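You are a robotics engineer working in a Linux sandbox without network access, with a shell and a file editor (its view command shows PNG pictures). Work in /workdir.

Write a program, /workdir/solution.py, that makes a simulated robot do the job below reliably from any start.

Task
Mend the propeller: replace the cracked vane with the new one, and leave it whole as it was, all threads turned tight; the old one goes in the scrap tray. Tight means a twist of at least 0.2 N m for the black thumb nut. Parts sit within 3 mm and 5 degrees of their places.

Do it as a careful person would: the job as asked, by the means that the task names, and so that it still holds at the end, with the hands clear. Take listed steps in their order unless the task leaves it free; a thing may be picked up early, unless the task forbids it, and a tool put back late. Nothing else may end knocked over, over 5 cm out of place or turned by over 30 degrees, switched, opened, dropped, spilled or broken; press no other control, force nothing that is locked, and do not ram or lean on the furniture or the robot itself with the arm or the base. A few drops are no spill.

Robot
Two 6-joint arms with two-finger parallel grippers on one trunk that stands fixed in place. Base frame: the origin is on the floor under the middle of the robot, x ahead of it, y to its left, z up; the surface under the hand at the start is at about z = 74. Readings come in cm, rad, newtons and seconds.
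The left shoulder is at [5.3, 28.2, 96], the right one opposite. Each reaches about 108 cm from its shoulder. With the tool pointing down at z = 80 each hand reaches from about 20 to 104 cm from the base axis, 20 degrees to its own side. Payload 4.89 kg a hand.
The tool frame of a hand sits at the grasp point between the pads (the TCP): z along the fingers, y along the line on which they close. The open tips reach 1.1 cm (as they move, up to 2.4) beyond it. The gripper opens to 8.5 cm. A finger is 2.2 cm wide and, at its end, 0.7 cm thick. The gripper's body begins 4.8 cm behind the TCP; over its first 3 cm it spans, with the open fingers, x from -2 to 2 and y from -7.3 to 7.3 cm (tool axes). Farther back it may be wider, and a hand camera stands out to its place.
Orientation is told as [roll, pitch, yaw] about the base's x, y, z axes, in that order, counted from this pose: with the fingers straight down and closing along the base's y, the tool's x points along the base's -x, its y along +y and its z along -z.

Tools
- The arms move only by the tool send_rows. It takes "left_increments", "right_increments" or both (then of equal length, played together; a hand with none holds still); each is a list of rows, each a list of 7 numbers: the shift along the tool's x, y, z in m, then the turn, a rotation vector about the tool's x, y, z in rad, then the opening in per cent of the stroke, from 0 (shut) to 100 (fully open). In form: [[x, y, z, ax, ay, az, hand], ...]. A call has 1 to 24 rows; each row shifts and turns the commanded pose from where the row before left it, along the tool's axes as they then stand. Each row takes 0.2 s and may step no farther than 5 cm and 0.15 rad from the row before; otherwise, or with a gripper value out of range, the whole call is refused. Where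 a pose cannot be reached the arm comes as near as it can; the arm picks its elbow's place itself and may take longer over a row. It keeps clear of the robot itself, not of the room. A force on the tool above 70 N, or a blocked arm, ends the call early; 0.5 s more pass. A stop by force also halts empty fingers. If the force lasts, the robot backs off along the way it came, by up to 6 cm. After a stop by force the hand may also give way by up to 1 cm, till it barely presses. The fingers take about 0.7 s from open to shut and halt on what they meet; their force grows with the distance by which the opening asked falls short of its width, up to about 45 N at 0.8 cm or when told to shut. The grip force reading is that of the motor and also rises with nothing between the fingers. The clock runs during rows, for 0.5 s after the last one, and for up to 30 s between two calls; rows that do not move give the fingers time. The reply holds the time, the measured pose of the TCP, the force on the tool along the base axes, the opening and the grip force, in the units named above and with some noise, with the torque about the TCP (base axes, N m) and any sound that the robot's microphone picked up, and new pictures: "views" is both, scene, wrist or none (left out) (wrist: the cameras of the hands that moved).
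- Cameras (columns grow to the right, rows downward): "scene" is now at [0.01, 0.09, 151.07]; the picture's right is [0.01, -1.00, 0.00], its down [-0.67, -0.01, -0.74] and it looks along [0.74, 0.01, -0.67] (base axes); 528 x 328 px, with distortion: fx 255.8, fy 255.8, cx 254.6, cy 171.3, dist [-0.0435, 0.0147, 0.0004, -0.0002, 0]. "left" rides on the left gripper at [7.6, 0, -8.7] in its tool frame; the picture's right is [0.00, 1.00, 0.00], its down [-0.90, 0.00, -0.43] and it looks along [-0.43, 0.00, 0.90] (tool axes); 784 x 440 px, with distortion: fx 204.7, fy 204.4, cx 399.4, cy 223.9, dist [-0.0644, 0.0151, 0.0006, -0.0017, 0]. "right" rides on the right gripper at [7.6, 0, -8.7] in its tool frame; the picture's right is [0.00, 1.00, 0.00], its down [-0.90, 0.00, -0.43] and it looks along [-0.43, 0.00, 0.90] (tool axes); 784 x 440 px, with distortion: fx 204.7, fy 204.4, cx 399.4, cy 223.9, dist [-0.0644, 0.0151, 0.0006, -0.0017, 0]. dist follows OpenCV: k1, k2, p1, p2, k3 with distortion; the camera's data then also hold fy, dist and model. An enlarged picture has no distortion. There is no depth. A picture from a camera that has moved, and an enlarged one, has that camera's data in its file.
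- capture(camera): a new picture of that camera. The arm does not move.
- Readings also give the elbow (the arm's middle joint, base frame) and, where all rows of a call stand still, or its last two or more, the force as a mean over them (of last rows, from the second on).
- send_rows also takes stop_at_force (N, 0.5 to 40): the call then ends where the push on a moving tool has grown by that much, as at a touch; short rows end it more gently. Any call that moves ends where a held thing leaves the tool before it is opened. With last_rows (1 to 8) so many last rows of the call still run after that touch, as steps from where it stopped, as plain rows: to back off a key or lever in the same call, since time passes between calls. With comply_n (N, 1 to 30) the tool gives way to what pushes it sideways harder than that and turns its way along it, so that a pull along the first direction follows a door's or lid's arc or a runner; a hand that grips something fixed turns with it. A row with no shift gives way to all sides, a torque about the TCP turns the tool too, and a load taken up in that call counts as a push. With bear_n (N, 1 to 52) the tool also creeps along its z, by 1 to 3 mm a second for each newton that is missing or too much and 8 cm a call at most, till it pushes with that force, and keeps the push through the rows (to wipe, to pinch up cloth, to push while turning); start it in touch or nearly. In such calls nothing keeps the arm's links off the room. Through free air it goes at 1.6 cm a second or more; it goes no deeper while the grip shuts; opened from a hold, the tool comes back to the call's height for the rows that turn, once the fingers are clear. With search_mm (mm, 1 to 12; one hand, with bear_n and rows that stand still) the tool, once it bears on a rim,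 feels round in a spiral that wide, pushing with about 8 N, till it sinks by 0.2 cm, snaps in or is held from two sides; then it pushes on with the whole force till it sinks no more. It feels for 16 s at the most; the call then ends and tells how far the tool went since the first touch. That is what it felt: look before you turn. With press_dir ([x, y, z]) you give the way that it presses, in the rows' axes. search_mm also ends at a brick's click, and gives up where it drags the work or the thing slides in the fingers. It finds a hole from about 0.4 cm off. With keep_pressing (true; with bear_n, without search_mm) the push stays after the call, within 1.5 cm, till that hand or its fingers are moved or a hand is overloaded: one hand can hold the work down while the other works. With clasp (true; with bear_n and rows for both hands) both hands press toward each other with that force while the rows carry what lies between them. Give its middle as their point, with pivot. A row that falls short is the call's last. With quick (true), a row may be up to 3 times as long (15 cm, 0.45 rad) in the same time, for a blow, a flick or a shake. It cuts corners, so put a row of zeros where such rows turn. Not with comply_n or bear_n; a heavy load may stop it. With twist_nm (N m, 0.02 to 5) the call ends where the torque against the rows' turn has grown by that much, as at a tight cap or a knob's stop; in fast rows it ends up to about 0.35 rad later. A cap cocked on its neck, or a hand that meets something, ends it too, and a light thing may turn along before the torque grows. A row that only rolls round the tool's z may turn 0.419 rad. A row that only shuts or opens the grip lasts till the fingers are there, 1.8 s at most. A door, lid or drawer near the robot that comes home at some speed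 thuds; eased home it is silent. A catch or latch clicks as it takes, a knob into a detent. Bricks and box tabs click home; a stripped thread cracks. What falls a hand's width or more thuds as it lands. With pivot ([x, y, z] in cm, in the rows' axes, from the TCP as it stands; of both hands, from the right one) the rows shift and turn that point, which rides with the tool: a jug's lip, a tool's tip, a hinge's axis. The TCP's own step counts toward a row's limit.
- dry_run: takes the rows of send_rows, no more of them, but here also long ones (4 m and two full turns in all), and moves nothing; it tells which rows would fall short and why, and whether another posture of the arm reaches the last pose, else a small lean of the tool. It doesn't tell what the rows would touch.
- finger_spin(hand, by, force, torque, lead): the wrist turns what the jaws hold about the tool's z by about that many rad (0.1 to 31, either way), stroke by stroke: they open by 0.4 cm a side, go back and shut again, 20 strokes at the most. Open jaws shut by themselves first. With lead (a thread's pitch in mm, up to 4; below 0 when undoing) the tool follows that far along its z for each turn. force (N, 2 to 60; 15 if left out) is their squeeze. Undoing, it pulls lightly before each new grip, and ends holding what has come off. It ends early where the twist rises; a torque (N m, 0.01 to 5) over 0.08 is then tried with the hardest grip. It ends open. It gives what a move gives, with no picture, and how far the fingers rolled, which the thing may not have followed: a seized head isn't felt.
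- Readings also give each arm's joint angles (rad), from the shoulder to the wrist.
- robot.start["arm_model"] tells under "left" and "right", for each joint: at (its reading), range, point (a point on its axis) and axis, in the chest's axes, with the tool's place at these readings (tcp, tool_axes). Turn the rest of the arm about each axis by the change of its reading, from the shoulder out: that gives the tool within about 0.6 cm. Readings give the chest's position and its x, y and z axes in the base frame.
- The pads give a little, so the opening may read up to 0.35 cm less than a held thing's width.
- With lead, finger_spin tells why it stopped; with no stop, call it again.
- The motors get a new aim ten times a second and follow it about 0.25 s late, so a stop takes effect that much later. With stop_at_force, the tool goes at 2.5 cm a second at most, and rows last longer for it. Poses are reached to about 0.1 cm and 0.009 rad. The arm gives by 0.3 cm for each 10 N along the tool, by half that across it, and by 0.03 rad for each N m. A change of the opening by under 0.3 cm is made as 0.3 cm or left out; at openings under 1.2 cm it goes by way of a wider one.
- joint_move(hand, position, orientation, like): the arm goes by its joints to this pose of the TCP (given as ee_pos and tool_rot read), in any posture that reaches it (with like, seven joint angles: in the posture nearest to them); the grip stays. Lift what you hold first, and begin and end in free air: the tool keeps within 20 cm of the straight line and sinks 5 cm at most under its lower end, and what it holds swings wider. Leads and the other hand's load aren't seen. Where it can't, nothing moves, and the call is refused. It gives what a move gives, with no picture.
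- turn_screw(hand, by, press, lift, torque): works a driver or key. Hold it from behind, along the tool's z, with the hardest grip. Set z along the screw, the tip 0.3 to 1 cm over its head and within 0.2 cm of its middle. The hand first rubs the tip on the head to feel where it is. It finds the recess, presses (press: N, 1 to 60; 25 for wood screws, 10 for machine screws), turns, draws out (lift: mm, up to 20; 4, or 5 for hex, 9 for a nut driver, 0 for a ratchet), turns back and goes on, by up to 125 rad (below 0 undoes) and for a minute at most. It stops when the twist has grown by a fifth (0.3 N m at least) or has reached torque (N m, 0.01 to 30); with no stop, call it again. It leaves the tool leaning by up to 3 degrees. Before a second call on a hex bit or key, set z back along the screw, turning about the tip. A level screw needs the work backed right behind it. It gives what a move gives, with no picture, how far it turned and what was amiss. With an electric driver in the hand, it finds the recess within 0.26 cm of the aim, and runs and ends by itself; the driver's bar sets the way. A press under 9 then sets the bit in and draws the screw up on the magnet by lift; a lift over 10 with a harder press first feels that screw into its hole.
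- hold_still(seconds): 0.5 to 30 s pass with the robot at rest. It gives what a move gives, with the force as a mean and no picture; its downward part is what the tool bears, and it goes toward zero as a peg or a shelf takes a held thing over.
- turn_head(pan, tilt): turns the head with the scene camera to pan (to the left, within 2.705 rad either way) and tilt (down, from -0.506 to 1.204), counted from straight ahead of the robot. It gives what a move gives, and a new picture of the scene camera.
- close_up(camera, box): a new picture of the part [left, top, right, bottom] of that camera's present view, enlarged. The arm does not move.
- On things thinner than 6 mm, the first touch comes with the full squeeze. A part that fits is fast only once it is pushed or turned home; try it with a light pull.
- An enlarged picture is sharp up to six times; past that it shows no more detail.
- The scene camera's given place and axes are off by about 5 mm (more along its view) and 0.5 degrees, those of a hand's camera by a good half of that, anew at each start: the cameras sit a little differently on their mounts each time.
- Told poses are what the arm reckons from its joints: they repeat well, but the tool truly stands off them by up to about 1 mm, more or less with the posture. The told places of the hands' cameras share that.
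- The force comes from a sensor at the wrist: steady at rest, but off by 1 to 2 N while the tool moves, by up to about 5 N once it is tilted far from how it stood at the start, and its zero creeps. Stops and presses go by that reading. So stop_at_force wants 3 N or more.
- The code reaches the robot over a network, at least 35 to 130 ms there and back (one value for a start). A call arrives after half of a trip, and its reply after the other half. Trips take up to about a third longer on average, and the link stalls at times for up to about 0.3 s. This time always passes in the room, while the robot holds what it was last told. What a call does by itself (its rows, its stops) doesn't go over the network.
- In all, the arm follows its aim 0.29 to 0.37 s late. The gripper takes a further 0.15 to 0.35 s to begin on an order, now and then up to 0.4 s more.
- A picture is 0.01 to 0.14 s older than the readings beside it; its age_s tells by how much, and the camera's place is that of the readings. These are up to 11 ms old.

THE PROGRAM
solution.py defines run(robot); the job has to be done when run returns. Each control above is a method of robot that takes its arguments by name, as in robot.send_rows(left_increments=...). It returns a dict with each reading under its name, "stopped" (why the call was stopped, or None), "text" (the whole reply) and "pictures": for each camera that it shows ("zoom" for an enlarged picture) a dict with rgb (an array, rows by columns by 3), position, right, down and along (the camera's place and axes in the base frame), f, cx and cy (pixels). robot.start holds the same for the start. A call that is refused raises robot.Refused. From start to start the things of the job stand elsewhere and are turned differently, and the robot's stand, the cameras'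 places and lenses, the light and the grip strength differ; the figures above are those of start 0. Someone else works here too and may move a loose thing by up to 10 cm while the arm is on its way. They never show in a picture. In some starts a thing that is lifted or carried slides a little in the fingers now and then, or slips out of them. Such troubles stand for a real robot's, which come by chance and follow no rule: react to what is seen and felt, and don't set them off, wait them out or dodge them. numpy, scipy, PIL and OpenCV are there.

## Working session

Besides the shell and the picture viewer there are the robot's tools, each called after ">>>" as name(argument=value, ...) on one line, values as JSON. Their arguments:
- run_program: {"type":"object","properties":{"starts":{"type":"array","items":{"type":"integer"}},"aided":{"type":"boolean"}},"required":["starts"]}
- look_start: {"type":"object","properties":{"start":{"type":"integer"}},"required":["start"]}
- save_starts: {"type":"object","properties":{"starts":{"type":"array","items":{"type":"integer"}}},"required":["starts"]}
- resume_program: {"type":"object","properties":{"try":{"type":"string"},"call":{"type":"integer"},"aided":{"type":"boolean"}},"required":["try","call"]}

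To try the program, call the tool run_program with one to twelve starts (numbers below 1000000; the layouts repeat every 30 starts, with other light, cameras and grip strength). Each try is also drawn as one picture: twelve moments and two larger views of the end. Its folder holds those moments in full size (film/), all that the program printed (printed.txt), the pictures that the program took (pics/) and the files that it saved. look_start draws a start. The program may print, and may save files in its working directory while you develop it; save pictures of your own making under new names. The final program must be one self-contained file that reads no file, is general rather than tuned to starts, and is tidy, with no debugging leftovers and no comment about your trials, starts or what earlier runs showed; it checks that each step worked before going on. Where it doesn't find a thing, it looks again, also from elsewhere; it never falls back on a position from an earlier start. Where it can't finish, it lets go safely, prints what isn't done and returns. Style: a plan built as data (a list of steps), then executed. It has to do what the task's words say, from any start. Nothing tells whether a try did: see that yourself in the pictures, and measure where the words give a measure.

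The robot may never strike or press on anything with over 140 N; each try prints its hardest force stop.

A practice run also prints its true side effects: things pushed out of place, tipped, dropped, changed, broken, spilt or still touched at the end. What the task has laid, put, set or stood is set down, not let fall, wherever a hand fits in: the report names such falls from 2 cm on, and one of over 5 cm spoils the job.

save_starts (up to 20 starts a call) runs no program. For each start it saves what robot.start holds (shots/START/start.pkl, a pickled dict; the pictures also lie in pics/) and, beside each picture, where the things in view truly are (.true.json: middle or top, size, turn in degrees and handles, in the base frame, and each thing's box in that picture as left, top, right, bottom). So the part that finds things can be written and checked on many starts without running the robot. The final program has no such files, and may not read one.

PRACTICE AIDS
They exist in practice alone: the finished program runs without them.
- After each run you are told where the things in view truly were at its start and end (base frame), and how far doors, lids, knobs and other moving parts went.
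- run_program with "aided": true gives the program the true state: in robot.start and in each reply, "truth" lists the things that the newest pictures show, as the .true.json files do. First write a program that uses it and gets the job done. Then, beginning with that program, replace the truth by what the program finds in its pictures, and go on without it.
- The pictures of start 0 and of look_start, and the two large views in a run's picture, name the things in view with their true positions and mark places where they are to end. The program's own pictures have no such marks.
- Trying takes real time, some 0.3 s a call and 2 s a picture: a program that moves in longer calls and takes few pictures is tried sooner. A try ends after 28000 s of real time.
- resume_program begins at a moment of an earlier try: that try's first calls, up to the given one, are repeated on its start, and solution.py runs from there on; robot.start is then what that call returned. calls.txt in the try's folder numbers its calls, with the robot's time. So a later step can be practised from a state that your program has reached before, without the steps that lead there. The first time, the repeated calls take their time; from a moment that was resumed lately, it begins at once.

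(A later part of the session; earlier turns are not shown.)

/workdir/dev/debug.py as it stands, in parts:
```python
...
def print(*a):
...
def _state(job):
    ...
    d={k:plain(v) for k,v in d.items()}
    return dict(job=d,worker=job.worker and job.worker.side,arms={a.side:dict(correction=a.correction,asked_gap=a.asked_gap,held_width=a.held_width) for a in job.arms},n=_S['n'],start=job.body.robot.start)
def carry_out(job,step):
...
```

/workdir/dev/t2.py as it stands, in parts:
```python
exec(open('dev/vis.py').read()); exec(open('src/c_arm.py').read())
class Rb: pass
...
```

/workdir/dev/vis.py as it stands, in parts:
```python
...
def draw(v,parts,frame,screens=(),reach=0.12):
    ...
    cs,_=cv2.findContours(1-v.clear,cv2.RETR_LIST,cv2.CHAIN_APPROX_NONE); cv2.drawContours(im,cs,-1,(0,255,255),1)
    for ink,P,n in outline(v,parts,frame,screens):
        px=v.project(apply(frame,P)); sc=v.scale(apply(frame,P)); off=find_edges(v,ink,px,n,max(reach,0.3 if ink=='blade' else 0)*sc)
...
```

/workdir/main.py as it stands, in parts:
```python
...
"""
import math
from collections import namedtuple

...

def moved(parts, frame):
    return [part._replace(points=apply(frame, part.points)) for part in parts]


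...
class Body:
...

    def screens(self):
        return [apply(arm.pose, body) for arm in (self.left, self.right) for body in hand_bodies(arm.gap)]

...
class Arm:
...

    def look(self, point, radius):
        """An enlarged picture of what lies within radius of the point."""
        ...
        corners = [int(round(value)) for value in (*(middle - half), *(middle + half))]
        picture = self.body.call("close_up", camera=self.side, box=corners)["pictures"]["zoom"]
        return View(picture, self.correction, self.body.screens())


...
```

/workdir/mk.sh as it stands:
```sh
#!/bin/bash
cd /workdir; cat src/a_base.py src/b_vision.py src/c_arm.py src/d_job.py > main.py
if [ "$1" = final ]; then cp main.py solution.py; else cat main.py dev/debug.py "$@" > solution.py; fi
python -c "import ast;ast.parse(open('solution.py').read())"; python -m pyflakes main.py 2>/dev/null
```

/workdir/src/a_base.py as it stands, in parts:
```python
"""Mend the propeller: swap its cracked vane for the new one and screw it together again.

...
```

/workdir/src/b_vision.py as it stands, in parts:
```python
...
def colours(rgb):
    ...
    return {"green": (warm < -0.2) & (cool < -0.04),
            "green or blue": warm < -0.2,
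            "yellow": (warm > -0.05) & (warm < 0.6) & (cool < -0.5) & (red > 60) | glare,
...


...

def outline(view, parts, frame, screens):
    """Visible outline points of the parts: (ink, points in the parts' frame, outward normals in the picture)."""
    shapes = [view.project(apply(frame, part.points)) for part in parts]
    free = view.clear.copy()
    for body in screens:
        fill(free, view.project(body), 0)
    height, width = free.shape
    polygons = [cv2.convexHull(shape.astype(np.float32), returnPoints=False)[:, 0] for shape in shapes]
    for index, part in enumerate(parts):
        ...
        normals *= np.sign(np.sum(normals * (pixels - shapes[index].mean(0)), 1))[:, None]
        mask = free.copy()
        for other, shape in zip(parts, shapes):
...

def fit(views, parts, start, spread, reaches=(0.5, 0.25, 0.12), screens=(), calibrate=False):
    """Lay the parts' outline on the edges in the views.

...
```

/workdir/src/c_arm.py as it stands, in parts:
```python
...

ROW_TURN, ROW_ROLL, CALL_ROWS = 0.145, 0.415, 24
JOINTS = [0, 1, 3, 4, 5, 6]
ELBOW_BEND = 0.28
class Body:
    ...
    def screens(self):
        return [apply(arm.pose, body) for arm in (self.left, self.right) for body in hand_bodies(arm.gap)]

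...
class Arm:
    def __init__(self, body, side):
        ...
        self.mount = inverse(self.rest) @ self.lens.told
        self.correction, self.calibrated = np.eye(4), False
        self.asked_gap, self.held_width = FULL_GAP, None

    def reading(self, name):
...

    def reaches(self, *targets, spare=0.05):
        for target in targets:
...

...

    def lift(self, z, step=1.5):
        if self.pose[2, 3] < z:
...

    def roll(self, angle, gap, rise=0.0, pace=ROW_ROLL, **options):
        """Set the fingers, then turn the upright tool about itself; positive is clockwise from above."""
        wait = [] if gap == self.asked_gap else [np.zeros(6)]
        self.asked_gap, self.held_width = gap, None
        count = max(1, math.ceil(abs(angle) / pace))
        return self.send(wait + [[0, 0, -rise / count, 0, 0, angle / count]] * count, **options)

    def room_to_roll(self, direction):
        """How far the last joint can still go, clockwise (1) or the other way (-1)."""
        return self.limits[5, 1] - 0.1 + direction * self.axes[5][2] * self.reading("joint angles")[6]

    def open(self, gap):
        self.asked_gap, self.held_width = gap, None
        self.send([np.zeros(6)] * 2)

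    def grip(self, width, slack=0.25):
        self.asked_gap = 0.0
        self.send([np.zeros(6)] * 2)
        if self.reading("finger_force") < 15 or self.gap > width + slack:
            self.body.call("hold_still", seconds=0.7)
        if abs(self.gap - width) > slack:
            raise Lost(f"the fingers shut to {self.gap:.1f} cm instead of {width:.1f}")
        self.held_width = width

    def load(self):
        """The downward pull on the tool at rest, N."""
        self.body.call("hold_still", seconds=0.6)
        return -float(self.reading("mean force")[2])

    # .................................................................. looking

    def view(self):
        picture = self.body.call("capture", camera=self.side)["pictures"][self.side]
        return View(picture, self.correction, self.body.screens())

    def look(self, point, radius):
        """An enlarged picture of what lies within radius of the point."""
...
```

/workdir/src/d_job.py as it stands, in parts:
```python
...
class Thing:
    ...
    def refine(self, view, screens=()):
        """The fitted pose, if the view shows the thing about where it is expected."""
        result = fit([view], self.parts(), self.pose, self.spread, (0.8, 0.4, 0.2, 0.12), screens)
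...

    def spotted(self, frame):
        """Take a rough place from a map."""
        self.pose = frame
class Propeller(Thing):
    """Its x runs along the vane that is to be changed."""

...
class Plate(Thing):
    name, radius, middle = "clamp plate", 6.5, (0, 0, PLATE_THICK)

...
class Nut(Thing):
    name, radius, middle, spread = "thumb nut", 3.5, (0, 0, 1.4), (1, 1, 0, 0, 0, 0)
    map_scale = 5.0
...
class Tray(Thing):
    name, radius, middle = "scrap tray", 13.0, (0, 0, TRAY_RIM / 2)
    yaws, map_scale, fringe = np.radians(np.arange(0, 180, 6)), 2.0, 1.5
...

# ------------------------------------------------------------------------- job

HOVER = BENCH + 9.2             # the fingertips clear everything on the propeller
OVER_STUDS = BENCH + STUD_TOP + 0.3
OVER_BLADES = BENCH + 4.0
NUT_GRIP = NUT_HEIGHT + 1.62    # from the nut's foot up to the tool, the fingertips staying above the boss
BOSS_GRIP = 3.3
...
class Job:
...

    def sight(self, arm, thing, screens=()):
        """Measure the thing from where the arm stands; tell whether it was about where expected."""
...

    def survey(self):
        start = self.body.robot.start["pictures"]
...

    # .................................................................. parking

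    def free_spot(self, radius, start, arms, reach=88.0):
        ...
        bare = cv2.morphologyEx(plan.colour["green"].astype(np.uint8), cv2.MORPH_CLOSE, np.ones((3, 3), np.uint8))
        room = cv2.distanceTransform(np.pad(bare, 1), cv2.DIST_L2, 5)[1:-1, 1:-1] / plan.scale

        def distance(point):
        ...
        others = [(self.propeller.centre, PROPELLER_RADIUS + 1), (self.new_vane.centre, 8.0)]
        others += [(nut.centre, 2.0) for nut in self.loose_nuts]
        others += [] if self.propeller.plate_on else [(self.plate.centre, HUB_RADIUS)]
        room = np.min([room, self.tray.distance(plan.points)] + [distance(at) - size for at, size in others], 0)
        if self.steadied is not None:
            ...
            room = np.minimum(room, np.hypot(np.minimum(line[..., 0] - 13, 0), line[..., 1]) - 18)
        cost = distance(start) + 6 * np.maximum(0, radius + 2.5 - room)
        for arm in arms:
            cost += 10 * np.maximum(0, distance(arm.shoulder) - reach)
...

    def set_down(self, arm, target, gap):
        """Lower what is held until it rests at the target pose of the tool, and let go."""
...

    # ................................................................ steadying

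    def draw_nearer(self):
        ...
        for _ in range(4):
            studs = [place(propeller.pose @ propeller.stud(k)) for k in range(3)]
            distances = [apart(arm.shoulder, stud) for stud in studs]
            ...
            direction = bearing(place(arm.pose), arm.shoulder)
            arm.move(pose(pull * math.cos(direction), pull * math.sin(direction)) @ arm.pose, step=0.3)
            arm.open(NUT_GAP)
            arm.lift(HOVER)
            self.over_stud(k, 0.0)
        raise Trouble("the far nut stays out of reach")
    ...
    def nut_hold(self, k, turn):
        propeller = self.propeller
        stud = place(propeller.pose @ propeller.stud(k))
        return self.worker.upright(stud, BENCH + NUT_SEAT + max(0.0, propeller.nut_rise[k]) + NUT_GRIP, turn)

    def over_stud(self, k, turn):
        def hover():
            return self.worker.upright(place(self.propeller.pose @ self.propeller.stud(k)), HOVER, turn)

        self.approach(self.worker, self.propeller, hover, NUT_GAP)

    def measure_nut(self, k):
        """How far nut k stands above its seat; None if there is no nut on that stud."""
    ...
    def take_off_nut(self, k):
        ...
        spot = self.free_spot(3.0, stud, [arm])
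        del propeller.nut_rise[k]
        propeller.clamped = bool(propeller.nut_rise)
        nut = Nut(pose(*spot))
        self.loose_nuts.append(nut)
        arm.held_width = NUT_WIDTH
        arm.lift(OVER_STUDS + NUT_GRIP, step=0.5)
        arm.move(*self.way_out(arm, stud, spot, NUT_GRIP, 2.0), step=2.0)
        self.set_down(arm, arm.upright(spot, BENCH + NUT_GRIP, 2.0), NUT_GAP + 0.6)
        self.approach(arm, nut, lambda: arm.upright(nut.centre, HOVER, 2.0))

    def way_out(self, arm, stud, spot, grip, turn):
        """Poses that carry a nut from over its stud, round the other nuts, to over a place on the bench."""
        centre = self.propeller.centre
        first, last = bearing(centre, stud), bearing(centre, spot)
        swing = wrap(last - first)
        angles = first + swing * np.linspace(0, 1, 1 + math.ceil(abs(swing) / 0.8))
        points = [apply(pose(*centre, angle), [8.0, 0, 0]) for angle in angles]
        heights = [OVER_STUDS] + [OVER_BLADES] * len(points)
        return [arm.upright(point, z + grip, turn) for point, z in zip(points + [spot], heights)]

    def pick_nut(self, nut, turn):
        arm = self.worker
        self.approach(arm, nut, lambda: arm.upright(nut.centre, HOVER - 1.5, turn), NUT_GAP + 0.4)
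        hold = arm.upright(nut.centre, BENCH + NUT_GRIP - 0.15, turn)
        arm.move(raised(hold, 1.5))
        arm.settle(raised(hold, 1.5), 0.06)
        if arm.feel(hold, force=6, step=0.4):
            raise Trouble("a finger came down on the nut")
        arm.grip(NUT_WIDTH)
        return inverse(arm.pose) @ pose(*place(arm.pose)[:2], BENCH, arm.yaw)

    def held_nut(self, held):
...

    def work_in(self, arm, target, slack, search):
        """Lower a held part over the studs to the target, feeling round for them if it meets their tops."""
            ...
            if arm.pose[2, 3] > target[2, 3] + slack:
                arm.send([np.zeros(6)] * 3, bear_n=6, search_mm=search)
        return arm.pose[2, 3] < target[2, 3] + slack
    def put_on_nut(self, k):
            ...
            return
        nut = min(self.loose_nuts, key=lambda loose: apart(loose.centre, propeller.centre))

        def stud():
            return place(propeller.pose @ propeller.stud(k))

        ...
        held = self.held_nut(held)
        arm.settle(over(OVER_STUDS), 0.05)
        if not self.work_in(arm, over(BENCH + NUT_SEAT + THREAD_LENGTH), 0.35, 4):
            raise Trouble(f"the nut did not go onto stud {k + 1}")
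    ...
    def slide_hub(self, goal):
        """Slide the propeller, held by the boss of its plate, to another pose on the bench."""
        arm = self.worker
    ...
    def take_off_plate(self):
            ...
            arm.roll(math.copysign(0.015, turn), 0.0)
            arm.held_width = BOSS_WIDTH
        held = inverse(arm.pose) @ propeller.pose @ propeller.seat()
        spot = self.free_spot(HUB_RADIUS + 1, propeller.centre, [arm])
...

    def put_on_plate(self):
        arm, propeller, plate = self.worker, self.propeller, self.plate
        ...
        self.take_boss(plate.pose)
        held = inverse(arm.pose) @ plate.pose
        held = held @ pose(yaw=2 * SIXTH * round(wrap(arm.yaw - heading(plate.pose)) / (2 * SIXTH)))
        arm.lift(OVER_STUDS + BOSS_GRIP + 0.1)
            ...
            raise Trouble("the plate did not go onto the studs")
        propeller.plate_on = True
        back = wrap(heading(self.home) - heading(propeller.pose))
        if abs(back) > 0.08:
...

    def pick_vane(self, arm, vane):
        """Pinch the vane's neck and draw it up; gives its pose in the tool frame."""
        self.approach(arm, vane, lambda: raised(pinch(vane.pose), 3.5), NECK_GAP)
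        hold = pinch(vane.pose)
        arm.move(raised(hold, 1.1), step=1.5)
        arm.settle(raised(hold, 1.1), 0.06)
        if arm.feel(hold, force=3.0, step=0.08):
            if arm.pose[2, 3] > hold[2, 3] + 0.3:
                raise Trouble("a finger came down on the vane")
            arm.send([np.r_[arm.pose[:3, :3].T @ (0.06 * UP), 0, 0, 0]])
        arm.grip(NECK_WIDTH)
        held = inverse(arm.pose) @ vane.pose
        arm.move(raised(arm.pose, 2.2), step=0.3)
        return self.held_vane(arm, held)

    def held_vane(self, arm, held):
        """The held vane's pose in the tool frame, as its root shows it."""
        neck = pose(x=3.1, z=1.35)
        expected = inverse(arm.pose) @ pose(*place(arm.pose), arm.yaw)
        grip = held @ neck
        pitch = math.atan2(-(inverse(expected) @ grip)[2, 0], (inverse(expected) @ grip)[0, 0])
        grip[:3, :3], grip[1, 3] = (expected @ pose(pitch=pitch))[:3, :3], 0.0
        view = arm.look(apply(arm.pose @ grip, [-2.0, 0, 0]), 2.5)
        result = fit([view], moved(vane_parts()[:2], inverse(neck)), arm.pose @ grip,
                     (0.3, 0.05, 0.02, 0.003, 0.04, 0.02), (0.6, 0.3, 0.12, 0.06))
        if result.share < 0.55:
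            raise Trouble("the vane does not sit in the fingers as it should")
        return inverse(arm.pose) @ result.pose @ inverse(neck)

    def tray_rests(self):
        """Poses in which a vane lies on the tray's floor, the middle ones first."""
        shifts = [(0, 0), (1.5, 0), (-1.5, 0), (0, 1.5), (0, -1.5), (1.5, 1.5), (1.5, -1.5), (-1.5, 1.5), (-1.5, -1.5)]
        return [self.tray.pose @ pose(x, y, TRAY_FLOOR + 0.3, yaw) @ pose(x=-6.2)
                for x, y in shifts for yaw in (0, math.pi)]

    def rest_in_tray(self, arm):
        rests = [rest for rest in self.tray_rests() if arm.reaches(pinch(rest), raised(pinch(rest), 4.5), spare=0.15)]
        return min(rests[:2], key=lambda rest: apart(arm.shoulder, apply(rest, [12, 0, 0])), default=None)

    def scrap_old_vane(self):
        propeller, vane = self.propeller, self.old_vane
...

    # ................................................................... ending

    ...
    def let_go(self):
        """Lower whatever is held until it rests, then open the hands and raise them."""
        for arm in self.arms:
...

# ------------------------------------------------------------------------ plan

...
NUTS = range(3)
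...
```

```bash
cd /workdir; python - <<'EOF'
p='src/c_arm.py'; s=open(p).read()
s=s.replace('''        self.correction, self.calibrated = np.eye(4), False
        self.asked_gap, self.held_width = FULL_GAP, None
''','''        self.correction, self.asked_gap = np.eye(4), FULL_GAP
        self.cargo = self.held = None       # the thing in the fingers, and its pose in the tool frame
''')
a=s.index('    def reaches(self'); b=s.index('    def lift(self')
s=s[:a]+'''    def stretches_to(self, target):
        angles, miss = self.solve(target)
        return miss < 2e-3 and angles[2] > ELBOW_BEND

    def reaches(self, *targets, spare=0.05):
        """Whether the arm gets to all these poses with room left in every joint."""
        def within_limits(angles):
            return np.all((angles > self.limits[:, 0] + spare) & (angles < self.limits[:, 1] - spare))

        return all(apart(self.shoulder, place(target) - 24 * target[:3, 2]) < 96 and self.stretches_to(target)
                   and within_limits(self.solve(target)[0]) for target in targets)

    def drawn_in(self, frame):
        """The pose, shifted toward the shoulder as far as it has to be to lie within reach."""
        inward = bearing(place(frame), self.shoulder)
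        shifted = (pose(pull * math.cos(inward), pull * math.sin(inward)) @ frame for pull in np.arange(0, 25, 0.5))
        return next(filter(self.stretches_to, shifted), frame)

    # ................................................................... moving

    def send(self, rows, **options):
        """Play rows of [shift in cm, turn] at the opening last asked; tell why they stopped, if they did."""
        opening = 100 * min(self.asked_gap, FULL_GAP) / FULL_GAP
        rows = [[*map(float, np.array(row[:3]) / 100), *map(float, row[3:]), opening] for row in rows]
        stopped = None
        for first in range(0, len(rows), CALL_ROWS):
            reply = self.body.call("send_rows", **{f"{self.side}_increments": rows[first:first + CALL_ROWS]},
                                   **options)
            stopped = reply["stopped"]
            if stopped:
                break
        if self.cargo:
            if stopped and "left the tool" in stopped:
                self.body.call("hold_still", seconds=1.0)
            if self.gap < 0.6 * self.cargo.width:
                thing, self.cargo = self.cargo, None
                thing.dropped(self.pose @ self.held)
                raise Lost(f"the {thing.name} slipped out of the fingers")
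        return stopped

    def leg(self, start, end, step, wrist):
        """Poses along a straight line, turning the way that the last joint allows."""
        first, last = tool_yaw(start), tool_yaw(end)
        turn = wrap(last - first)
        angles = self.solve(end)[0]
        joint_turn = (angles[0] - wrist[0]) * self.axes[0][2] + (angles[5] - wrist[1]) * self.axes[5][2]
        turn += 2 * math.pi * round((joint_turn - turn) / (2 * math.pi))
        lean = turned(-first * UP) @ start[:3, :3]
        change = Rotation.from_matrix(lean.T @ turned(-last * UP) @ end[:3, :3]).as_rotvec()
        shift, swing = place(end) - place(start), abs(turn) + np.linalg.norm(change)
        count = max(1, math.ceil(max(np.linalg.norm(shift) / step, swing / ROW_TURN)))
        poses = []
        for share in np.arange(1, count) / count:
            between = pose(*(place(start) + share * shift))
            between[:3, :3] = turned((first + share * turn) * UP) @ lean @ turned(share * change)
            poses.append(self.drawn_in(between) if swing > 0.3 else between)
        return poses + [end], angles[[0, 5]]

    def path(self, targets, step):
        poses, wrist = [self.pose], self.reading("joint angles")[[0, 6]]
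        for target in targets:
            leg, wrist = self.leg(poses[-1], target, step, wrist)
            poses += leg
        return poses

    def follow(self, poses, **options):
        """Go through the poses, the first of which is the present one."""
        rows = []
        for before, after in zip(poses, poses[1:]):
            row = untwist(inverse(before) @ after)
            count = max(1, math.ceil(np.linalg.norm(row[:3]) / ROW_SHIFT))
            rows += [np.r_[row[:3] / count, 0, 0, 0]] * (count - 1) + [np.r_[row[:3] / count, row[3:]]]
        return self.send(rows if options else rows + [STILL], **options)

    def miss(self, target):
        return float(np.linalg.norm(place(target) - place(self.pose)))

    def move(self, *targets, step=4.0, gap=None):
        """Go through free air."""
        if gap is not None:
            self.asked_gap = gap
        self.travel(self.path(targets, step))

    def travel(self, poses):
        stopped = self.follow(poses)
        if stopped and "left the tool" not in stopped:
            raise Trouble(f"the {self.side} arm was {stopped}")
        if 0.4 < self.miss(poses[-1]) < 3.0:
            self.follow(self.path(poses[-1:], 1.0))
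        if self.miss(poses[-1]) > 1.0:
            raise Trouble(f"the {self.side} arm did not get to {np.round(place(poses[-1]))}")

    def settle(self, target, within, tries=5):
        """Close in on the pose, as far as the plan view goes."""
        for _ in range(tries):
            if apart(place(target), place(self.pose)) < within and self.miss(target) < within + 0.12:
                return
            self.follow(self.path([target], 1.0))

    def feel(self, target, force=4.0, step=0.1):
        """Go slowly until something is touched; tell whether it was."""
        return bool(self.follow(self.path([target], step), stop_at_force=force))

'''+s[b:]
s=s.replace('''ROW_TURN, ROW_ROLL, CALL_ROWS = 0.145, 0.415, 24
''','''ROW_SHIFT, ROW_TURN, ROW_ROLL, CALL_ROWS = 4.8, 0.145, 0.415, 24
STILL = np.zeros(6)
''')
a=s.index('    def roll(self'); b=s.index('    def load(self')
s=s[:a]+'''    def roll(self, angle, gap, rise=0.0, pace=ROW_ROLL, **options):
        """Set the fingers, then turn the upright tool about itself; positive is clockwise from above."""
        wait = [] if gap == self.asked_gap else [STILL]
        self.asked_gap = gap
        count = max(1, math.ceil(abs(angle) / pace))
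        return self.send(wait + [[0, 0, -rise / count, 0, 0, angle / count]] * count, **options)

    def room_to_roll(self, direction):
        """How far the last joint can still go, clockwise (1) or the other way (-1)."""
        return self.limits[5, 1] - 0.1 + direction * self.axes[5][2] * self.reading("joint angles")[6]

    def open(self, gap):
        self.asked_gap, self.cargo = gap, None
        self.send([STILL] * 2)

    def grip(self, width, slack=0.25):
        self.asked_gap = 0.0
        self.send([STILL] * 2)
        if self.reading("finger_force") < 15 or self.gap > width + slack:
            self.body.call("hold_still", seconds=0.7)
        if abs(self.gap - width) > slack:
            raise Lost(f"the fingers shut to {self.gap:.1f} cm instead of {width:.1f}")

    def take(self, thing):
        """Note that the fingers now hold the thing, which lies where it was last seen."""
        self.cargo, self.held = thing, inverse(self.pose) @ thing.pose

    def carrying(self, frame):
        """The tool pose that puts the held thing at this pose."""
        return frame @ inverse(self.held)

    @property
    def cargo_pose(self):
        return self.pose @ self.held

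'''+s[b:]
s=s.replace('''        return [apply(arm.pose, body) for arm in (self.left, self.right) for body in hand_bodies(arm.gap)]''','''        return [apply(arm.pose, body) for arm in (self.left, self.right) for body in hand_bodies(arm.gap)]''')
open(p,'w').write(s)
EOF
cat > src/d_things.py <<'EOF'


# ---------------------------------------------------------------------- things

LEVEL = (1.0, 1.0, 0, 0, 0, 0.1)
DROOP = 0.05
HOLDER_FLOOR = 0.88


class Thing:
    """Something on the bench: how it looks, and where it was last seen."""

    name, radius, middle, spread, width = "", 5.0, (0, 0, 0), LEVEL, 0.0
    yaws, map_scale, ground, fringe = (0.0,), 3.0, "green or blue", 0.3

    def __init__(self, frame=None):
        self.pose = frame

    @property
    def centre(self):
        return apply(self.pose, self.middle)

    def points(self):
        return np.concatenate([part.points for part in self.parts()])

    def refine(self, view, screens=()):
        """The fitted pose, if the view shows the thing about where it is expected."""
        result = fit([view], self.parts(), self.pose, self.spread, (0.8, 0.4, 0.2, 0.12), screens)
        return result.pose if result.share > 0.55 and result.count > 30 else None

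    def spotted(self, frame):
        """Take a rough place from a map."""
        self.pose = frame

    def dropped(self, frame):
        """Expect the thing on the bench under this pose."""
        self.pose = pose(*place(frame)[:2], BENCH, heading(frame))


class Propeller(Thing):
    """Its x runs along the vane that is to be changed."""

    name, radius, middle = "propeller", 7.5, (0, 0, HUB_TOP)
    yaws = np.radians(np.arange(0, 60, 4))

    def __init__(self):
        super().__init__()
        self.vanes, self.plate_on, self.clamped = set(range(6)), True, True
        self.first_stud = SIXTH / 2
        self.nut_rise = {k: 0.0 for k in range(3)}

    def seat(self):
        return pose(z=PLATE_SEAT + (0 if self.clamped else 0.07), yaw=self.first_stud)

    def stud(self, k, z=0.0):
        return pose(yaw=self.first_stud) @ stud_pose(k, z)

    def stud_place(self, k):
        return place(self.pose @ self.stud(k))

    def parts(self):
        parts = [part for k in self.vanes
                 for part in moved(vane_parts(1.5), slot_pose(k, 0 if self.clamped else DROOP))]
        if self.plate_on:
            parts += moved(plate_parts(holes=False), self.seat())
        else:
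            parts.append(Part(ring(HUB_RADIUS, HUB_TOP - 0.15), "grey", 0))
        for k in range(3):
            if k not in self.nut_rise:
                parts += moved([Part(np.r_[ring(0.33, HUB_TOP), ring(0.33, STUD_TOP)], None, 6)], self.stud(k))
            else:
                parts += moved(nut_parts(), self.stud(k, NUT_SEAT + self.nut_rise[k]))
        return parts

    def peaks(self):
        """What stands up from the hub: (place, radius, top)."""
        return [(self.centre, BOSS_WIDTH / 2, BENCH + PLATE_SEAT + BOSS_TOP)] + [
            (self.stud_place(k), NUT_WIDTH / 2, BENCH + NUT_SEAT + NUT_HEIGHT + self.nut_rise[k])
            if k in self.nut_rise else (self.stud_place(k), 0.35, BENCH + STUD_TOP) for k in range(3)]

    def patches(self):
        blade = vane_parts()[-1].points
        return [(apply(slot_pose(k), blade), "yellow") for k in range(6)] + [(ring(HUB_RADIUS, 0), "grey")]

    def spotted(self, frame):
        sixths = 0 if self.pose is None else round(wrap(heading(self.pose) - heading(frame)) / SIXTH)
        self.pose = frame @ pose(yaw=sixths * SIXTH)


class Plate(Thing):
    name, radius, middle, width = "clamp plate", 6.5, (0, 0, PLATE_THICK), BOSS_WIDTH

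    def parts(self):
        return plate_parts(holes=True)

    def points(self):
        return np.r_[ring(HUB_RADIUS, 0), ring(HUB_RADIUS, PLATE_THICK)]

    def patches(self):
        return [(ring(HUB_RADIUS, 0), "grey")]

    def refine(self, view, screens=()):
        disc = fit([view], plate_parts(holes=False), self.pose, (1, 1, 0, 0, 0, 0), (0.8, 0.4, 0.2), screens)
        if disc.share < 0.55:
            return None
        angles = np.radians(np.arange(360))
        circle = view.project(apply(disc.pose, ring(STUD_CIRCLE, PLATE_THICK, 360)))[None]
        darkness = view.sample(view.ink("hole"), circle)[0]
        spots = gaussian_filter1d(darkness, 2.5, mode="wrap") - gaussian_filter1d(darkness, 10, mode="wrap")
        spots *= cv2.erode(view.sample(view.clear, circle), np.ones((1, 15), np.uint8))[0]
        start = disc.pose @ pose(yaw=angles[spots.reshape(3, 120).sum(0).argmax()])
        result = fit([view], self.parts(), start, LEVEL, (0.25, 0.12), screens)
        return result.pose if result.share > 0.55 else None


class Nut(Thing):
    name, radius, middle, spread, width = "thumb nut", 3.5, (0, 0, 1.4), (1, 1, 0, 0, 0, 0), NUT_WIDTH
    map_scale = 5.0

    def parts(self):
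        return nut_parts()

    def patches(self):
        return [(ring(1.2, 0), "black")]


class Vane(Thing):
    radius, middle, spread, width = 6.0, (4.0, 0, 0.8), (1, 1, 0, 0.05, 0.03, 0.1), NECK_WIDTH
    yaws = np.radians(np.arange(0, 360, 6))

    def __init__(self, name):
        super().__init__()
        self.name, self.socketed = name, True

    def parts(self):
        return vane_parts(1.5 if self.socketed else 0.0)

    def patches(self):
        return [(part.points, "yellow") for part in vane_parts()]

    def spotted(self, frame):
        self.pose = frame @ (pose(z=HOLDER_FLOOR, pitch=DROOP) if self.socketed else LYING_VANE)

    def dropped(self, frame):
        self.socketed = False
        self.spotted(pose(*place(frame)[:2], BENCH, heading(frame)))


class Tray(Thing):
    name, radius, middle = "scrap tray", 13.0, (0, 0, TRAY_RIM / 2)
    yaws, map_scale, fringe = np.radians(np.arange(0, 180, 6)), 2.0, 1.5

    def parts(self):
        return tray_parts()

    def patches(self):
        return [(tray_parts()[0].points, "red")]

    def refine(self, view, screens=()):
        result = fit([view], self.parts(), self.pose, self.spread, (2.0, 1.0, 0.5), screens)
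        return result.pose if result.share > 0.55 and result.count > 20 else None

    def distance(self, points):
        """How far these points lie outside the tray in the plan view; negative inside it."""
        beyond = abs(apply(inverse(self.pose), points)[..., :2]) - [TRAY_LENGTH / 2, TRAY_WIDTH / 2]
        return np.linalg.norm(np.maximum(beyond, 0), axis=-1) + np.minimum(beyond.max(-1), 0)
EOF
python - <<'EOF'
exec(open('/workdir/src/a_base.py').read())
# resting pose of a loose vane: lowest centre of mass
P=np.concatenate([p.points for p in vane_parts()])
from scipy.optimize import minimize
for com in ([5.0,0,0.8],[6,0,.8]):
  def h(a): 
    T=pose(pitch=a[0],roll=a[1]); return apply(T,com)[2]-apply(T,P)[:,2].min()
  r=minimize(h,[0,-0.2],method='Nelder-Mead'); T=pose(pitch=r.x[0],roll=r.x[1]); z=-apply(T,P)[:,2].min()
  print(np.degrees(r.x),r.x,z,apply(T,[6.2,0,.8])[2]+z, apply(T,[3.5,0,.8])+[0,0,z])
EOF
grep -h -o '"name": "cracked vane"[^}]*' runs/017_start0/pics/*.true.json 2>/dev/null | tail -1; ls runs/017_start0/pics | tail -5
```

```text
[  6.00250832 -19.04884754] [ 0.10476353 -0.33246511] 0.595220453618376 0.6989206148494218 [3.55988718 0.26109931 0.98126502]
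[  6.12645714 -19.88293179] [ 0.10692685 -0.34702262] 0.6109126080045747 0.6972436696817804 [3.5602998  0.27207954 0.98539634]
221_zoom.png
233_zoom.json
233_zoom.png
234_left.json
234_left.png
```

```bash
cd /workdir; python - <<'EOF'
s=open('src/d_job.py').read()
s=s[s.index('# ------------------------------------------------------------------------- job')-2:]
def sub(a,b,new):
    global s
    i=s.index(a); j=s.index(b,i); s=s[:i]+new+s[j:]
def rep(a,b):
    global s
    assert a in s,a
    s=s.replace(a,b)
rep('''OVER_STUDS = BENCH + STUD_TOP + 0.3
OVER_BLADES = BENCH + 4.0
''','''OVER_STUDS = BENCH + STUD_TOP + 0.35
''')
sub('    def sight(self','    def survey(self','''    def sight(self, arm, thing):
        """Measure the thing from where the arm stands; tell whether it was about where expected."""
        frame = thing.refine(arm.look(thing.centre, thing.radius))
        if frame is not None:
            thing.pose = frame
        return frame is not None

    def approach(self, arm, thing, hover, gap=None):
        """Go to hover() and measure the thing from there, following it if it has been moved."""
        first = thing.pose
        arm.asked_gap = gap or arm.asked_gap
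        for _ in range(5):
            self.carry(arm, hover())
            if not self.sight(arm, thing):
                self.search(arm, thing)
            elif arm.miss(hover()) < 1.5:
                if thing is self.propeller and apart(place(first), place(thing.pose)) > 2.5:
                    self.home = thing.pose @ inverse(first) @ self.home
                return
        raise Trouble(f"the {thing.name} could not be measured")

''')
rep('''        cost = distance(start) + 6 * np.maximum(0, radius + 2.5 - room)
''','''        cost = distance(start) + 6 * np.maximum(0, radius + 2.5 - room) + 2 * np.maximum(0, radius + 6 - inland)
''')
rep('''        room = cv2.distanceTransform(np.pad(bare, 1), cv2.DIST_L2, 5)[1:-1, 1:-1] / plan.scale
''','''        top = cv2.morphologyEx(np.pad(bare, 40), cv2.MORPH_CLOSE, np.ones((71, 71), np.uint8))[40:-40, 40:-40]
        room, inland = (cv2.distanceTransform(np.pad(mask, 1), cv2.DIST_L2, 5)[1:-1, 1:-1] / plan.scale
                        for mask in (bare, top))
''')
rep('''        others += [(nut.centre, 2.0) for nut in self.loose_nuts]
        others += [] if self.propeller.plate_on else [(self.plate.centre, HUB_RADIUS)]
''','''        lying = self.loose_nuts + ([] if self.propeller.plate_on else [self.plate])
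        others += [(thing.centre, thing.radius - 1.3) for thing in lying
                   if all(thing is not arm.cargo for arm in self.arms)]
''')
rep("# .................................................................. parking","# ................................................................. carrying")
sub('    def set_down(self','    # ................................................................ steadying','''    def headroom(self, points):
        """How far the points have to rise to clear whatever may stand under them."""
        shadow = cv2.convexHull(points[:, :2].astype(np.float32))
        tops = [top for at, radius, top in self.propeller.peaks()
                if cv2.pointPolygonTest(shadow, (float(at[0]), float(at[1])), True) > -radius - 1.0]
        return max([BENCH + TRAY_RIM] + tops) + 0.35 - points[:, 2].min()

    def carry(self, arm, goal):
        """Take the hand to the goal; what it holds is kept as low as the things in between allow."""
        if arm.cargo is None or apart(place(arm.pose), place(goal)) + 6 * abs(wrap(tool_yaw(goal) - arm.yaw)) < 1.5:
            arm.move(goal, step=1.5 if arm.cargo else 4.0)
            return
        points = apply(arm.held, arm.cargo.points())
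        arm.lift(arm.pose[2, 3] + self.headroom(apply(arm.pose, points)), step=0.4)
        poses = arm.path([goal], 1.5)
        heights = np.array([frame[2, 3] + self.headroom(apply(frame, points)) for frame in poses])
        heights[[0, -1]] = np.maximum(heights[[0, -1]], [poses[0][2, 3], goal[2, 3]])
        index = np.arange(len(poses))
        heights = np.max(heights - 0.7 * np.maximum(abs(index[:, None] - index) - 1, 0), axis=1)
        arm.travel(poses[:1] + [at_height(frame, z) for frame, z in zip(poses, heights)])
        if arm.miss(goal) > 0.2:
            arm.move(goal, step=1.0)

    def set_down(self, arm, frame):
        """Lower what is held until it rests at about this pose, and let go."""
        thing, target = arm.cargo, arm.carrying(frame)
        self.carry(arm, raised(target, 0.8))
        if not arm.feel(raised(target, -0.8)):
            raise Trouble(f"nothing was felt under the {thing.name}")
        thing.dropped(arm.cargo_pose)
        arm.open(thing.width + 1.5)
        arm.lift(HOVER)

    def park(self, arm):
        """Set what is held down on a free part of the bench."""
        thing = arm.cargo
        if isinstance(thing, Vane):
            spot = self.free_spot(7.5, (80, 0), self.arms, reach=86)
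            self.set_down(arm, pose(*spot, math.pi) @ pose(x=-6.2, z=0.35))
        else:
            spot = self.free_spot(thing.radius - 0.5, place(arm.pose), [arm])
            swing = arm.azimuth(spot) - arm.azimuth(place(arm.pose))
            self.set_down(arm, pose(*spot, heading(arm.cargo_pose) + swing))

''')
rep('''            studs = [place(propeller.pose @ propeller.stud(k)) for k in range(3)]''','''            studs = [propeller.stud_place(k) for k in range(3)]''')
rep('''            arm.move(pose(pull * math.cos(direction), pull * math.sin(direction)) @ arm.pose, step=0.3)
''','''            self.slide_hub(pose(pull * math.cos(direction), pull * math.sin(direction)) @ propeller.pose)
''')
rep('''        stud = place(propeller.pose @ propeller.stud(k))
        return self.worker.upright(stud, BENCH + NUT_SEAT + max(0.0, propeller.nut_rise[k]) + NUT_GRIP, turn)
''','''        foot = BENCH + NUT_SEAT + max(0.0, propeller.nut_rise[k])
        return self.worker.upright(propeller.stud_place(k), foot + NUT_GRIP, turn)
''')
sub('    def over_stud(self','    def measure_nut(','''    def over_stud(self, k, turn):
        arm, propeller = self.worker, self.propeller
        self.approach(arm, propeller, lambda: arm.upright(propeller.stud_place(k), HOVER, turn), NUT_GAP)

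''')
sub('''        stud = place(propeller.pose @ propeller.stud(k))
        spot = self.free_spot(3.0''','    def work_in(','''        del propeller.nut_rise[k]
        propeller.clamped = bool(propeller.nut_rise)
        nut = Nut(pose(*place(raised(arm.pose, -NUT_GRIP)), arm.yaw))
        self.loose_nuts.append(nut)
        arm.take(nut)
        self.park(arm)
        self.approach(arm, nut, lambda: arm.upright(nut.centre, HOVER, 2.0))

    def pick_nut(self, nut, turn):
        arm = self.worker
        self.approach(arm, nut, lambda: arm.upright(nut.centre, HOVER - 1.5, turn), NUT_GAP + 0.4)
        hold = arm.upright(nut.centre, BENCH + NUT_GRIP - 0.15, turn)
        arm.move(raised(hold, 1.5))
        arm.settle(raised(hold, 1.5), 0.06)
        if arm.feel(hold, force=6, step=0.4):
            raise Trouble("a finger came down on the nut")
        arm.grip(NUT_WIDTH)
        nut.pose = pose(*place(arm.pose)[:2], BENCH, arm.yaw)
        arm.take(nut)

    def gauge_nut(self):
        """See how the held nut sits in the fingers."""
        arm, middle = self.worker, pose(z=1.8)
        view = arm.look(apply(arm.cargo_pose, [0, 0, 1.2]), 2.5, at_cargo=True)
        result = fit([view], moved(nut_parts(), inverse(middle)), arm.cargo_pose @ middle,
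                     (0.3, 0.02, 0.15, 0.005, 0.04, 0), (0.6, 0.3, 0.12))
        if result.share < 0.55:
            raise Trouble("the nut does not sit in the fingers as it should")
        arm.held = inverse(arm.pose) @ result.pose @ inverse(middle)

''')
sub('        def stud():\n','        arm.open(NUT_GAP)\n        arm.lift(HOVER)\n        self.loose_nuts.remove','''        stud = propeller.stud_place(k)
        turn = float(np.clip(wrap(bearing(propeller.centre, stud) - arm.azimuth(stud)), -2.4, 2.4))

        def over(z):
            return arm.carrying(pose(*propeller.stud_place(k)[:2], z, arm.azimuth(stud) + turn))

        self.pick_nut(nut, turn)
        self.approach(arm, propeller, lambda: over(OVER_STUDS + 0.1))
        self.gauge_nut()
        arm.settle(over(OVER_STUDS), 0.05)
        if not self.work_in(arm, over(BENCH + NUT_SEAT + THREAD_LENGTH), 0.35, 4):
            raise Trouble(f"the nut did not go onto stud {k + 1}")
''')
rep("key=lambda loose: apart(loose.centre, propeller.centre))\n\n","key=lambda loose: apart(loose.centre, propeller.centre))\n")
rep("arm.send([np.zeros(6)] * 3, bear_n","arm.send([STILL] * 3, bear_n")
rep('''        """Slide the propeller, held by the boss of its plate, to another pose on the bench."""''','''        """Slide the propeller, of which the working hand has hold, to another pose on the bench."""''')
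sub('''            arm.held_width = BOSS_WIDTH
''','    def put_on_plate','''        self.plate.pose = propeller.pose @ propeller.seat()
        arm.take(self.plate)
        propeller.plate_on = False
        low = arm.pose
        arm.lift(OVER_STUDS + BOSS_GRIP, step=0.4)
        if arm.load() - empty > 3.5:
            propeller.plate_on = True
            arm.feel(low, step=0.2)
            arm.open(BOSS_GAP)
            raise Trouble("the plate sticks on the studs")
        self.park(arm)
        self.approach(arm, self.plate, lambda: at_height(self.boss_hold(self.plate.pose), HOVER))

''')
sub('''        held = inverse(arm.pose) @ plate.pose
''','''        arm.settle(over(OVER_STUDS), 0.05)
        if not self.work_in(arm, over(BENCH + PLATE_SEAT)''','''        plate.pose = plate.pose @ pose(yaw=2 * SIXTH * round(wrap(arm.yaw - heading(plate.pose)) / (2 * SIXTH)))
        arm.take(plate)

        def over(z):
            seat = propeller.pose @ propeller.seat()
            return arm.carrying(pose(*place(seat)[:2], z, tool_yaw(self.boss_hold(seat))))

        measured = propeller.pose
        self.approach(arm, propeller, lambda: over(OVER_STUDS + 0.1))
        if apart(place(measured), place(propeller.pose)) < 0.4:
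            propeller.pose = measured
        view = arm.look(apply(arm.cargo_pose, plate.middle), plate.radius, at_cargo=True)
        result = fit([view], plate.parts(), arm.cargo_pose, (0.4, 0.2, 0.2, 0.01, 0.04, 0.04))
        if result.share < 0.55:
            raise Trouble("the plate does not sit in the fingers as it should")
        arm.held = inverse(arm.pose) @ result.pose
''')
rep('''        propeller.plate_on = True
        back =''','''        propeller.plate_on, arm.cargo = True, None
        back =''')
sub('    def pick_vane(self','    # ................................................................... ending','''    def pick_vane(self, arm, vane):
        """Pinch the vane's neck and draw it up."""
        gap, deeper = (NECK_GAP, 0.0) if vane.socketed else (NECK_GAP + 0.5, 0.25)
        self.approach(arm, vane, lambda: raised(pinch(vane.pose), 3.5), gap)
        hold = raised(pinch(vane.pose), -deeper)
        arm.move(raised(hold, 1.1), step=1.5)
        arm.settle(raised(hold, 1.1), 0.06)
        if arm.feel(hold, force=3.0, step=0.08):
            if arm.pose[2, 3] > hold[2, 3] + 0.3:
                raise Trouble("a finger came down on the vane")
            arm.move(raised(arm.pose, 0.06))
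        arm.grip(NECK_WIDTH)
        found = vane.pose
        try:
            arm.take(vane)
            arm.move(raised(arm.pose, 0.9), step=0.2)
        except Lost:
            vane.pose, vane.socketed = found, deeper == 0
            raise
        vane.socketed = False
        if vane is self.old_vane:
            self.propeller.vanes.discard(0)
        arm.move(raised(arm.pose, 1.3), step=0.3)
        self.gauge_vane(arm)

    def gauge_vane(self, arm):
        """See from its root how the held vane sits in the fingers."""
        neck = pose(x=3.1, z=1.35)
        grip = arm.cargo_pose @ neck
        sideways = arm.pose[:3, 1]
        point = place(grip) - sideways * (sideways @ (place(grip) - place(arm.pose)))
        view = arm.look(apply(grip, [-2.0, 0, 0]), 2.5, at_cargo=True)
        result = fit([view], moved(vane_parts()[:2], inverse(neck)), pose(*point, arm.yaw, -math.asin(grip[2, 0])),
                     (0.3, 0.05, 0.02, 0.003, 0.04, 0.02), (0.6, 0.3, 0.12, 0.06))
        if result.share < 0.55:
            raise Trouble("the vane does not sit in the fingers as it should")
        arm.held = inverse(arm.pose) @ result.pose @ inverse(neck)

    def rest_in_tray(self, arm, wrist):
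        """A pose of a vane on the tray's floor that the arm reaches with little turning of its last joint."""
        options = []
        for x, y, yaw, end in itertools.product((0, -1.2, 1.2), (0, -1.5, 1.5), (0, -0.4, 0.4), (0, math.pi)):
            rest = self.tray.pose @ pose(x, y, TRAY_FLOOR + 0.35, yaw + end) @ pose(x=-6.2)
            hold = pinch(rest)
            if self.tray.distance(apply(rest, self.old_vane.points())).max() < -1.5 \\
                    and arm.reaches(raised(hold, 4.5), hold, spare=0.15):
                options.append((abs(arm.solve(hold)[0][5] - wrist) + math.hypot(x, y) + 2 * abs(yaw), rest))
        return min(options, key=lambda option: option[0], default=(None, None))

    def scrap_old_vane(self):
        propeller, vane = self.propeller, self.old_vane
        for _ in range(2):
            if vane.socketed:
                vane.pose = propeller.pose @ slot_pose(0, DROOP)
            hold = pinch(vane.pose)
            costs = {arm: self.rest_in_tray(arm, arm.solve(hold)[0][5])[0] for arm in self.arms
                     if arm.reaches(hold, raised(hold, 4.5), spare=0.09)}
            if not costs:
                raise Trouble("no hand reaches the cracked vane")
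            arm = min(costs, key=lambda able: math.inf if costs[able] is None else costs[able])
            self.retire(self.body.other(arm))
            if vane.socketed:
                self.approach(arm, propeller, lambda: raised(pinch(propeller.pose @ slot_pose(0)), 4.5), NECK_GAP)
                vane.pose = propeller.pose @ slot_pose(0, DROOP)
            self.pick_vane(arm, vane)
            if costs[arm] is not None:
                return self.lay_in_tray(arm)
            self.park(arm)
        raise Trouble("the cracked vane could not be brought to the tray")

    def lay_in_tray(self, arm):
        vane = self.old_vane

        def rest():
            frame = self.rest_in_tray(arm, arm.reading("joint angles")[6])[1]
            if frame is None:
                raise Trouble("the tray is out of reach")
            return frame

        self.approach(arm, self.tray, lambda: arm.carrying(at_height(rest(), BENCH + TRAY_RIM + 0.8)))
        self.set_down(arm, rest())
        arm.move(self.overview(arm, self.tray.centre))
        vane.ground = "red"
        if not self.spot(vane, [arm.view()], self.tray.centre, 10):
            raise Trouble("the cracked vane is not seen in the tray")

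    def fit_new_vane(self):
        arm, propeller, vane = self.body.right, self.propeller, self.new_vane
        if 0 in propeller.vanes:
            return
        self.retire(self.body.left)
        arm.lift(HOVER + 2)
        arm.move(raised(pinch(vane.pose), 8))
        self.pick_vane(arm, vane)

        def over(z, outward=0.06, aside=0.0):
            return arm.carrying(at_height(propeller.pose @ pose(outward, aside) @ slot_pose(0, 0.02), z))

        self.approach(arm, propeller, lambda: over(OVER_STUDS + 0.4))
        self.gauge_vane(arm)
        for outward, aside in ((0.06, 0), (0.14, 0), (0.08, 0.1), (0.08, -0.1), (-0.03, 0)):
            self.approach(arm, propeller, lambda: over(BENCH + HUB_TOP + 0.6))
            self.gauge_vane(arm)
            arm.settle(over(BENCH + HUB_TOP + 0.3, outward, aside), 0.04, tries=8)
            arm.feel(over(BENCH + ROOT_FLOOR - 0.05, outward, aside), force=3.0, step=0.08)
            if arm.cargo_pose[2, 3] < BENCH + ROOT_FLOOR + 0.5:
                break
        else:
            raise Trouble("the root did not go into its slot")
        arm.open(NECK_GAP)
        arm.move(raised(arm.pose, 3.5), step=1.0)
        propeller.vanes.add(0)
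        vane.pose, vane.socketed = propeller.pose @ slot_pose(0, DROOP), True
        seated = apply(vane.pose, [1, 0, ROOT_HEIGHT])
        if not self.sight(arm, vane) or np.linalg.norm(apply(vane.pose, [1, 0, ROOT_HEIGHT]) - seated) > 0.35:
            raise Trouble("the new vane does not sit in its slot")
        arm.lift(HOVER + 2)

''')
sub('        """Lower whatever is held until it rests','\n\n# ------------------------------------------------------------------------ plan','''        """Set down whatever is held, then open the hands and raise them."""
        for arm in self.arms:
            if arm is self.helper and self.steadied is not None:
                continue
            if arm.cargo:
                try:
                    self.park(arm)
                except Trouble as trouble:
                    print(f"setting down: {trouble}")
            if arm.cargo:
                arm.feel(at_height(arm.pose, BENCH + 2.5), step=0.25)
                arm.cargo.dropped(arm.cargo_pose)
            if arm.asked_gap == 0:
                arm.open(arm.gap + 1.0)
            arm.lift(HOVER, step=1.0)
''')
open('src/e_job.py','w').write(s)
import os; os.remove('src/d_job.py')
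s=open('src/a_base.py').read()
rep('import math\n','import itertools\nimport math\n')
open('src/a_base.py','w').write(s)
s=open('src/d_things.py').read()
rep('HOLDER_FLOOR = 0.88\n','HOLDER_FLOOR = 0.88\nLYING_VANE = pose(z=0.6, pitch=0.105, roll=-0.34)\n')
s=s.replace("def refine(self, view, screens=()):","def refine(self, view):").replace(", screens)",")")
open('src/d_things.py','w').write(s)
s=open('src/c_arm.py').read()
rep('''    def screens(self):
        return [apply(arm.pose, body) for arm in (self.left, self.right) for body in hand_bodies(arm.gap)]''','''    def screens(self, cargo=True):
        """The bodies that may stand in a camera's way."""
        arms = (self.left, self.right)
        bodies = [apply(arm.pose, body) for arm in arms for body in hand_bodies(arm.gap)]
        return bodies + [apply(arm.cargo_pose, grown(part.points, 0.25))
                         for arm in arms if cargo and arm.cargo for part in arm.cargo.parts()]''')
rep('def look(self, point, radius):','def look(self, point, radius, at_cargo=False):')
rep('''["zoom"]
        return View(picture, self.correction, self.body.screens())''','''["zoom"]
        return View(picture, self.correction, self.body.screens(cargo=not at_cargo))''')
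open('src/c_arm.py','w').write(s)
s=open('src/a_base.py').read()
rep('''def moved(parts, frame):''','''def grown(points, margin):
    outward = points - points.mean(0)
    return points + margin * outward / np.linalg.norm(outward, axis=1, keepdims=True)


def moved(parts, frame):''')
open('src/a_base.py','w').write(s)
s=open('src/b_vision.py').read()
rep("def outline(view, parts, frame, screens):","def outline(view, parts, frame):")
rep('''    free = view.clear.copy()
    for body in screens:
        fill(free, view.project(body), 0)
    height, width = free.shape
''','''    height, width = view.clear.shape
''')
rep("mask = free.copy()","mask = view.clear.copy()")
rep("screens=(), calibrate=False","calibrate=False")
rep("outline(view, parts, frame, screens)","outline(view, parts, frame)")
open('src/b_vision.py','w').write(s)
s=open('dev/vis.py').read().replace("outline(v,parts,frame,screens)","outline(v,parts,frame)"); open('dev/vis.py','w').write(s)
s=open('dev/debug.py').read().replace(",held_width=a.held_width",""); open('dev/debug.py','w').write(s)
EOF
sed -i 's#src/d_job.py#src/d_things.py src/e_job.py#' mk.sh; ./mk.sh; grep -n "held_width\|np.zeros(6)\]" main.py
cat > dev/t6.py <<'EOF'
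exec(open('dev/t4.py').read().split("if __name__")[0])
J,v0,v1,d=loadsurvey(0)
for s in range(30):
    T=lay(s); g=lambda n:[t for t in T if t['name']==n]
    h=g('propeller hub')[0]; tr=g('scrap tray'); c=g('cracked vane')[0]
    if not tr: print(s,'no tray'); continue
    tr=tr[0]
    J.propeller.pose=pose(*h['centre'][:2],74,math.radians(c['yaw']+3)); J.tray.pose=pose(*tr['centre'][:2],74,math.radians(tr['yaw']+90))
    t=time.time(); turn=J.turn_for_vane()
    hold=pinch(J.propeller.pose@pose(yaw=turn)@slot_pose(0,DROOP))
    costs={arm.side:J.rest_in_tray(arm,arm.solve(hold)[0][5])[0] for arm in J.arms if arm.reaches(hold,raised(hold,4.5),spare=0.09)}
    print(s,round(math.degrees(turn)),{k:v and round(v,1) for k,v in costs.items()},round(time.time()-t,1),end=' | ')
EOF
python dev/t6.py
```

```text
402:    spread = np.r_[spread, CAMERA_SPREAD if calibrate else np.zeros(6)]
0 0 {'right': None, 'left': np.float64(2.3)} 0.2 | 1 0 {'right': None} 0.2 | 2 0 {'right': None, 'left': np.float64(2.4)} 0.2 | 3 4 {'right': None, 'left': np.float64(1.6)} 0.2 | 4 0 {'right': None} 0.2 | 5 -4 {'right': np.float64(1.4), 'left': np.float64(0.9)} 0.3 | 6 0 {'right': None} 0.0 | 7 -4 {'right': None, 'left': np.float64(0.0)} 0.2 | 8 0 {'right': None} 0.0 | 9 0 {'right': None, 'left': np.float64(1.7)} 0.2 | 10 2 {'right': None, 'left': np.float64(0.5)} 0.3 | 11 0 {'right': None, 'left': np.float64(1.2)} 0.2 | 12 0 {'right': None, 'left': np.float64(1.4)} 0.2 | 13 0 {'right': None} 0.2 | 14 0 {'right': None, 'left': np.float64(1.0)} 0.2 | 15 -10 {'right': None, 'left': np.float64(1.0)} 0.3 | 16 no tray
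17 0 {'right': None, 'left': np.float64(1.8)} 0.2 | 18 0 {'right': None, 'left': np.float64(1.0)} 0.2 | 19 0 {'right': None} 0.1 | 20 0 {'right': None} 0.0 | 21 0 {'right': None} 0.0 | 22 0 {'right': None, 'left': np.float64(1.0)} 0.3 | 23 no tray
24 0 {'right': np.float64(0.6), 'left': np.float64(2.6)} 0.4 | 25 no tray
26 8 {'right': None, 'left': np.float64(1.7)} 0.3 | 27 0 {'right': None, 'left': np.float64(1.1)} 0.2 | 28 no tray
29 0 {'right': np.float64(1.1)} 0.3 | 
```

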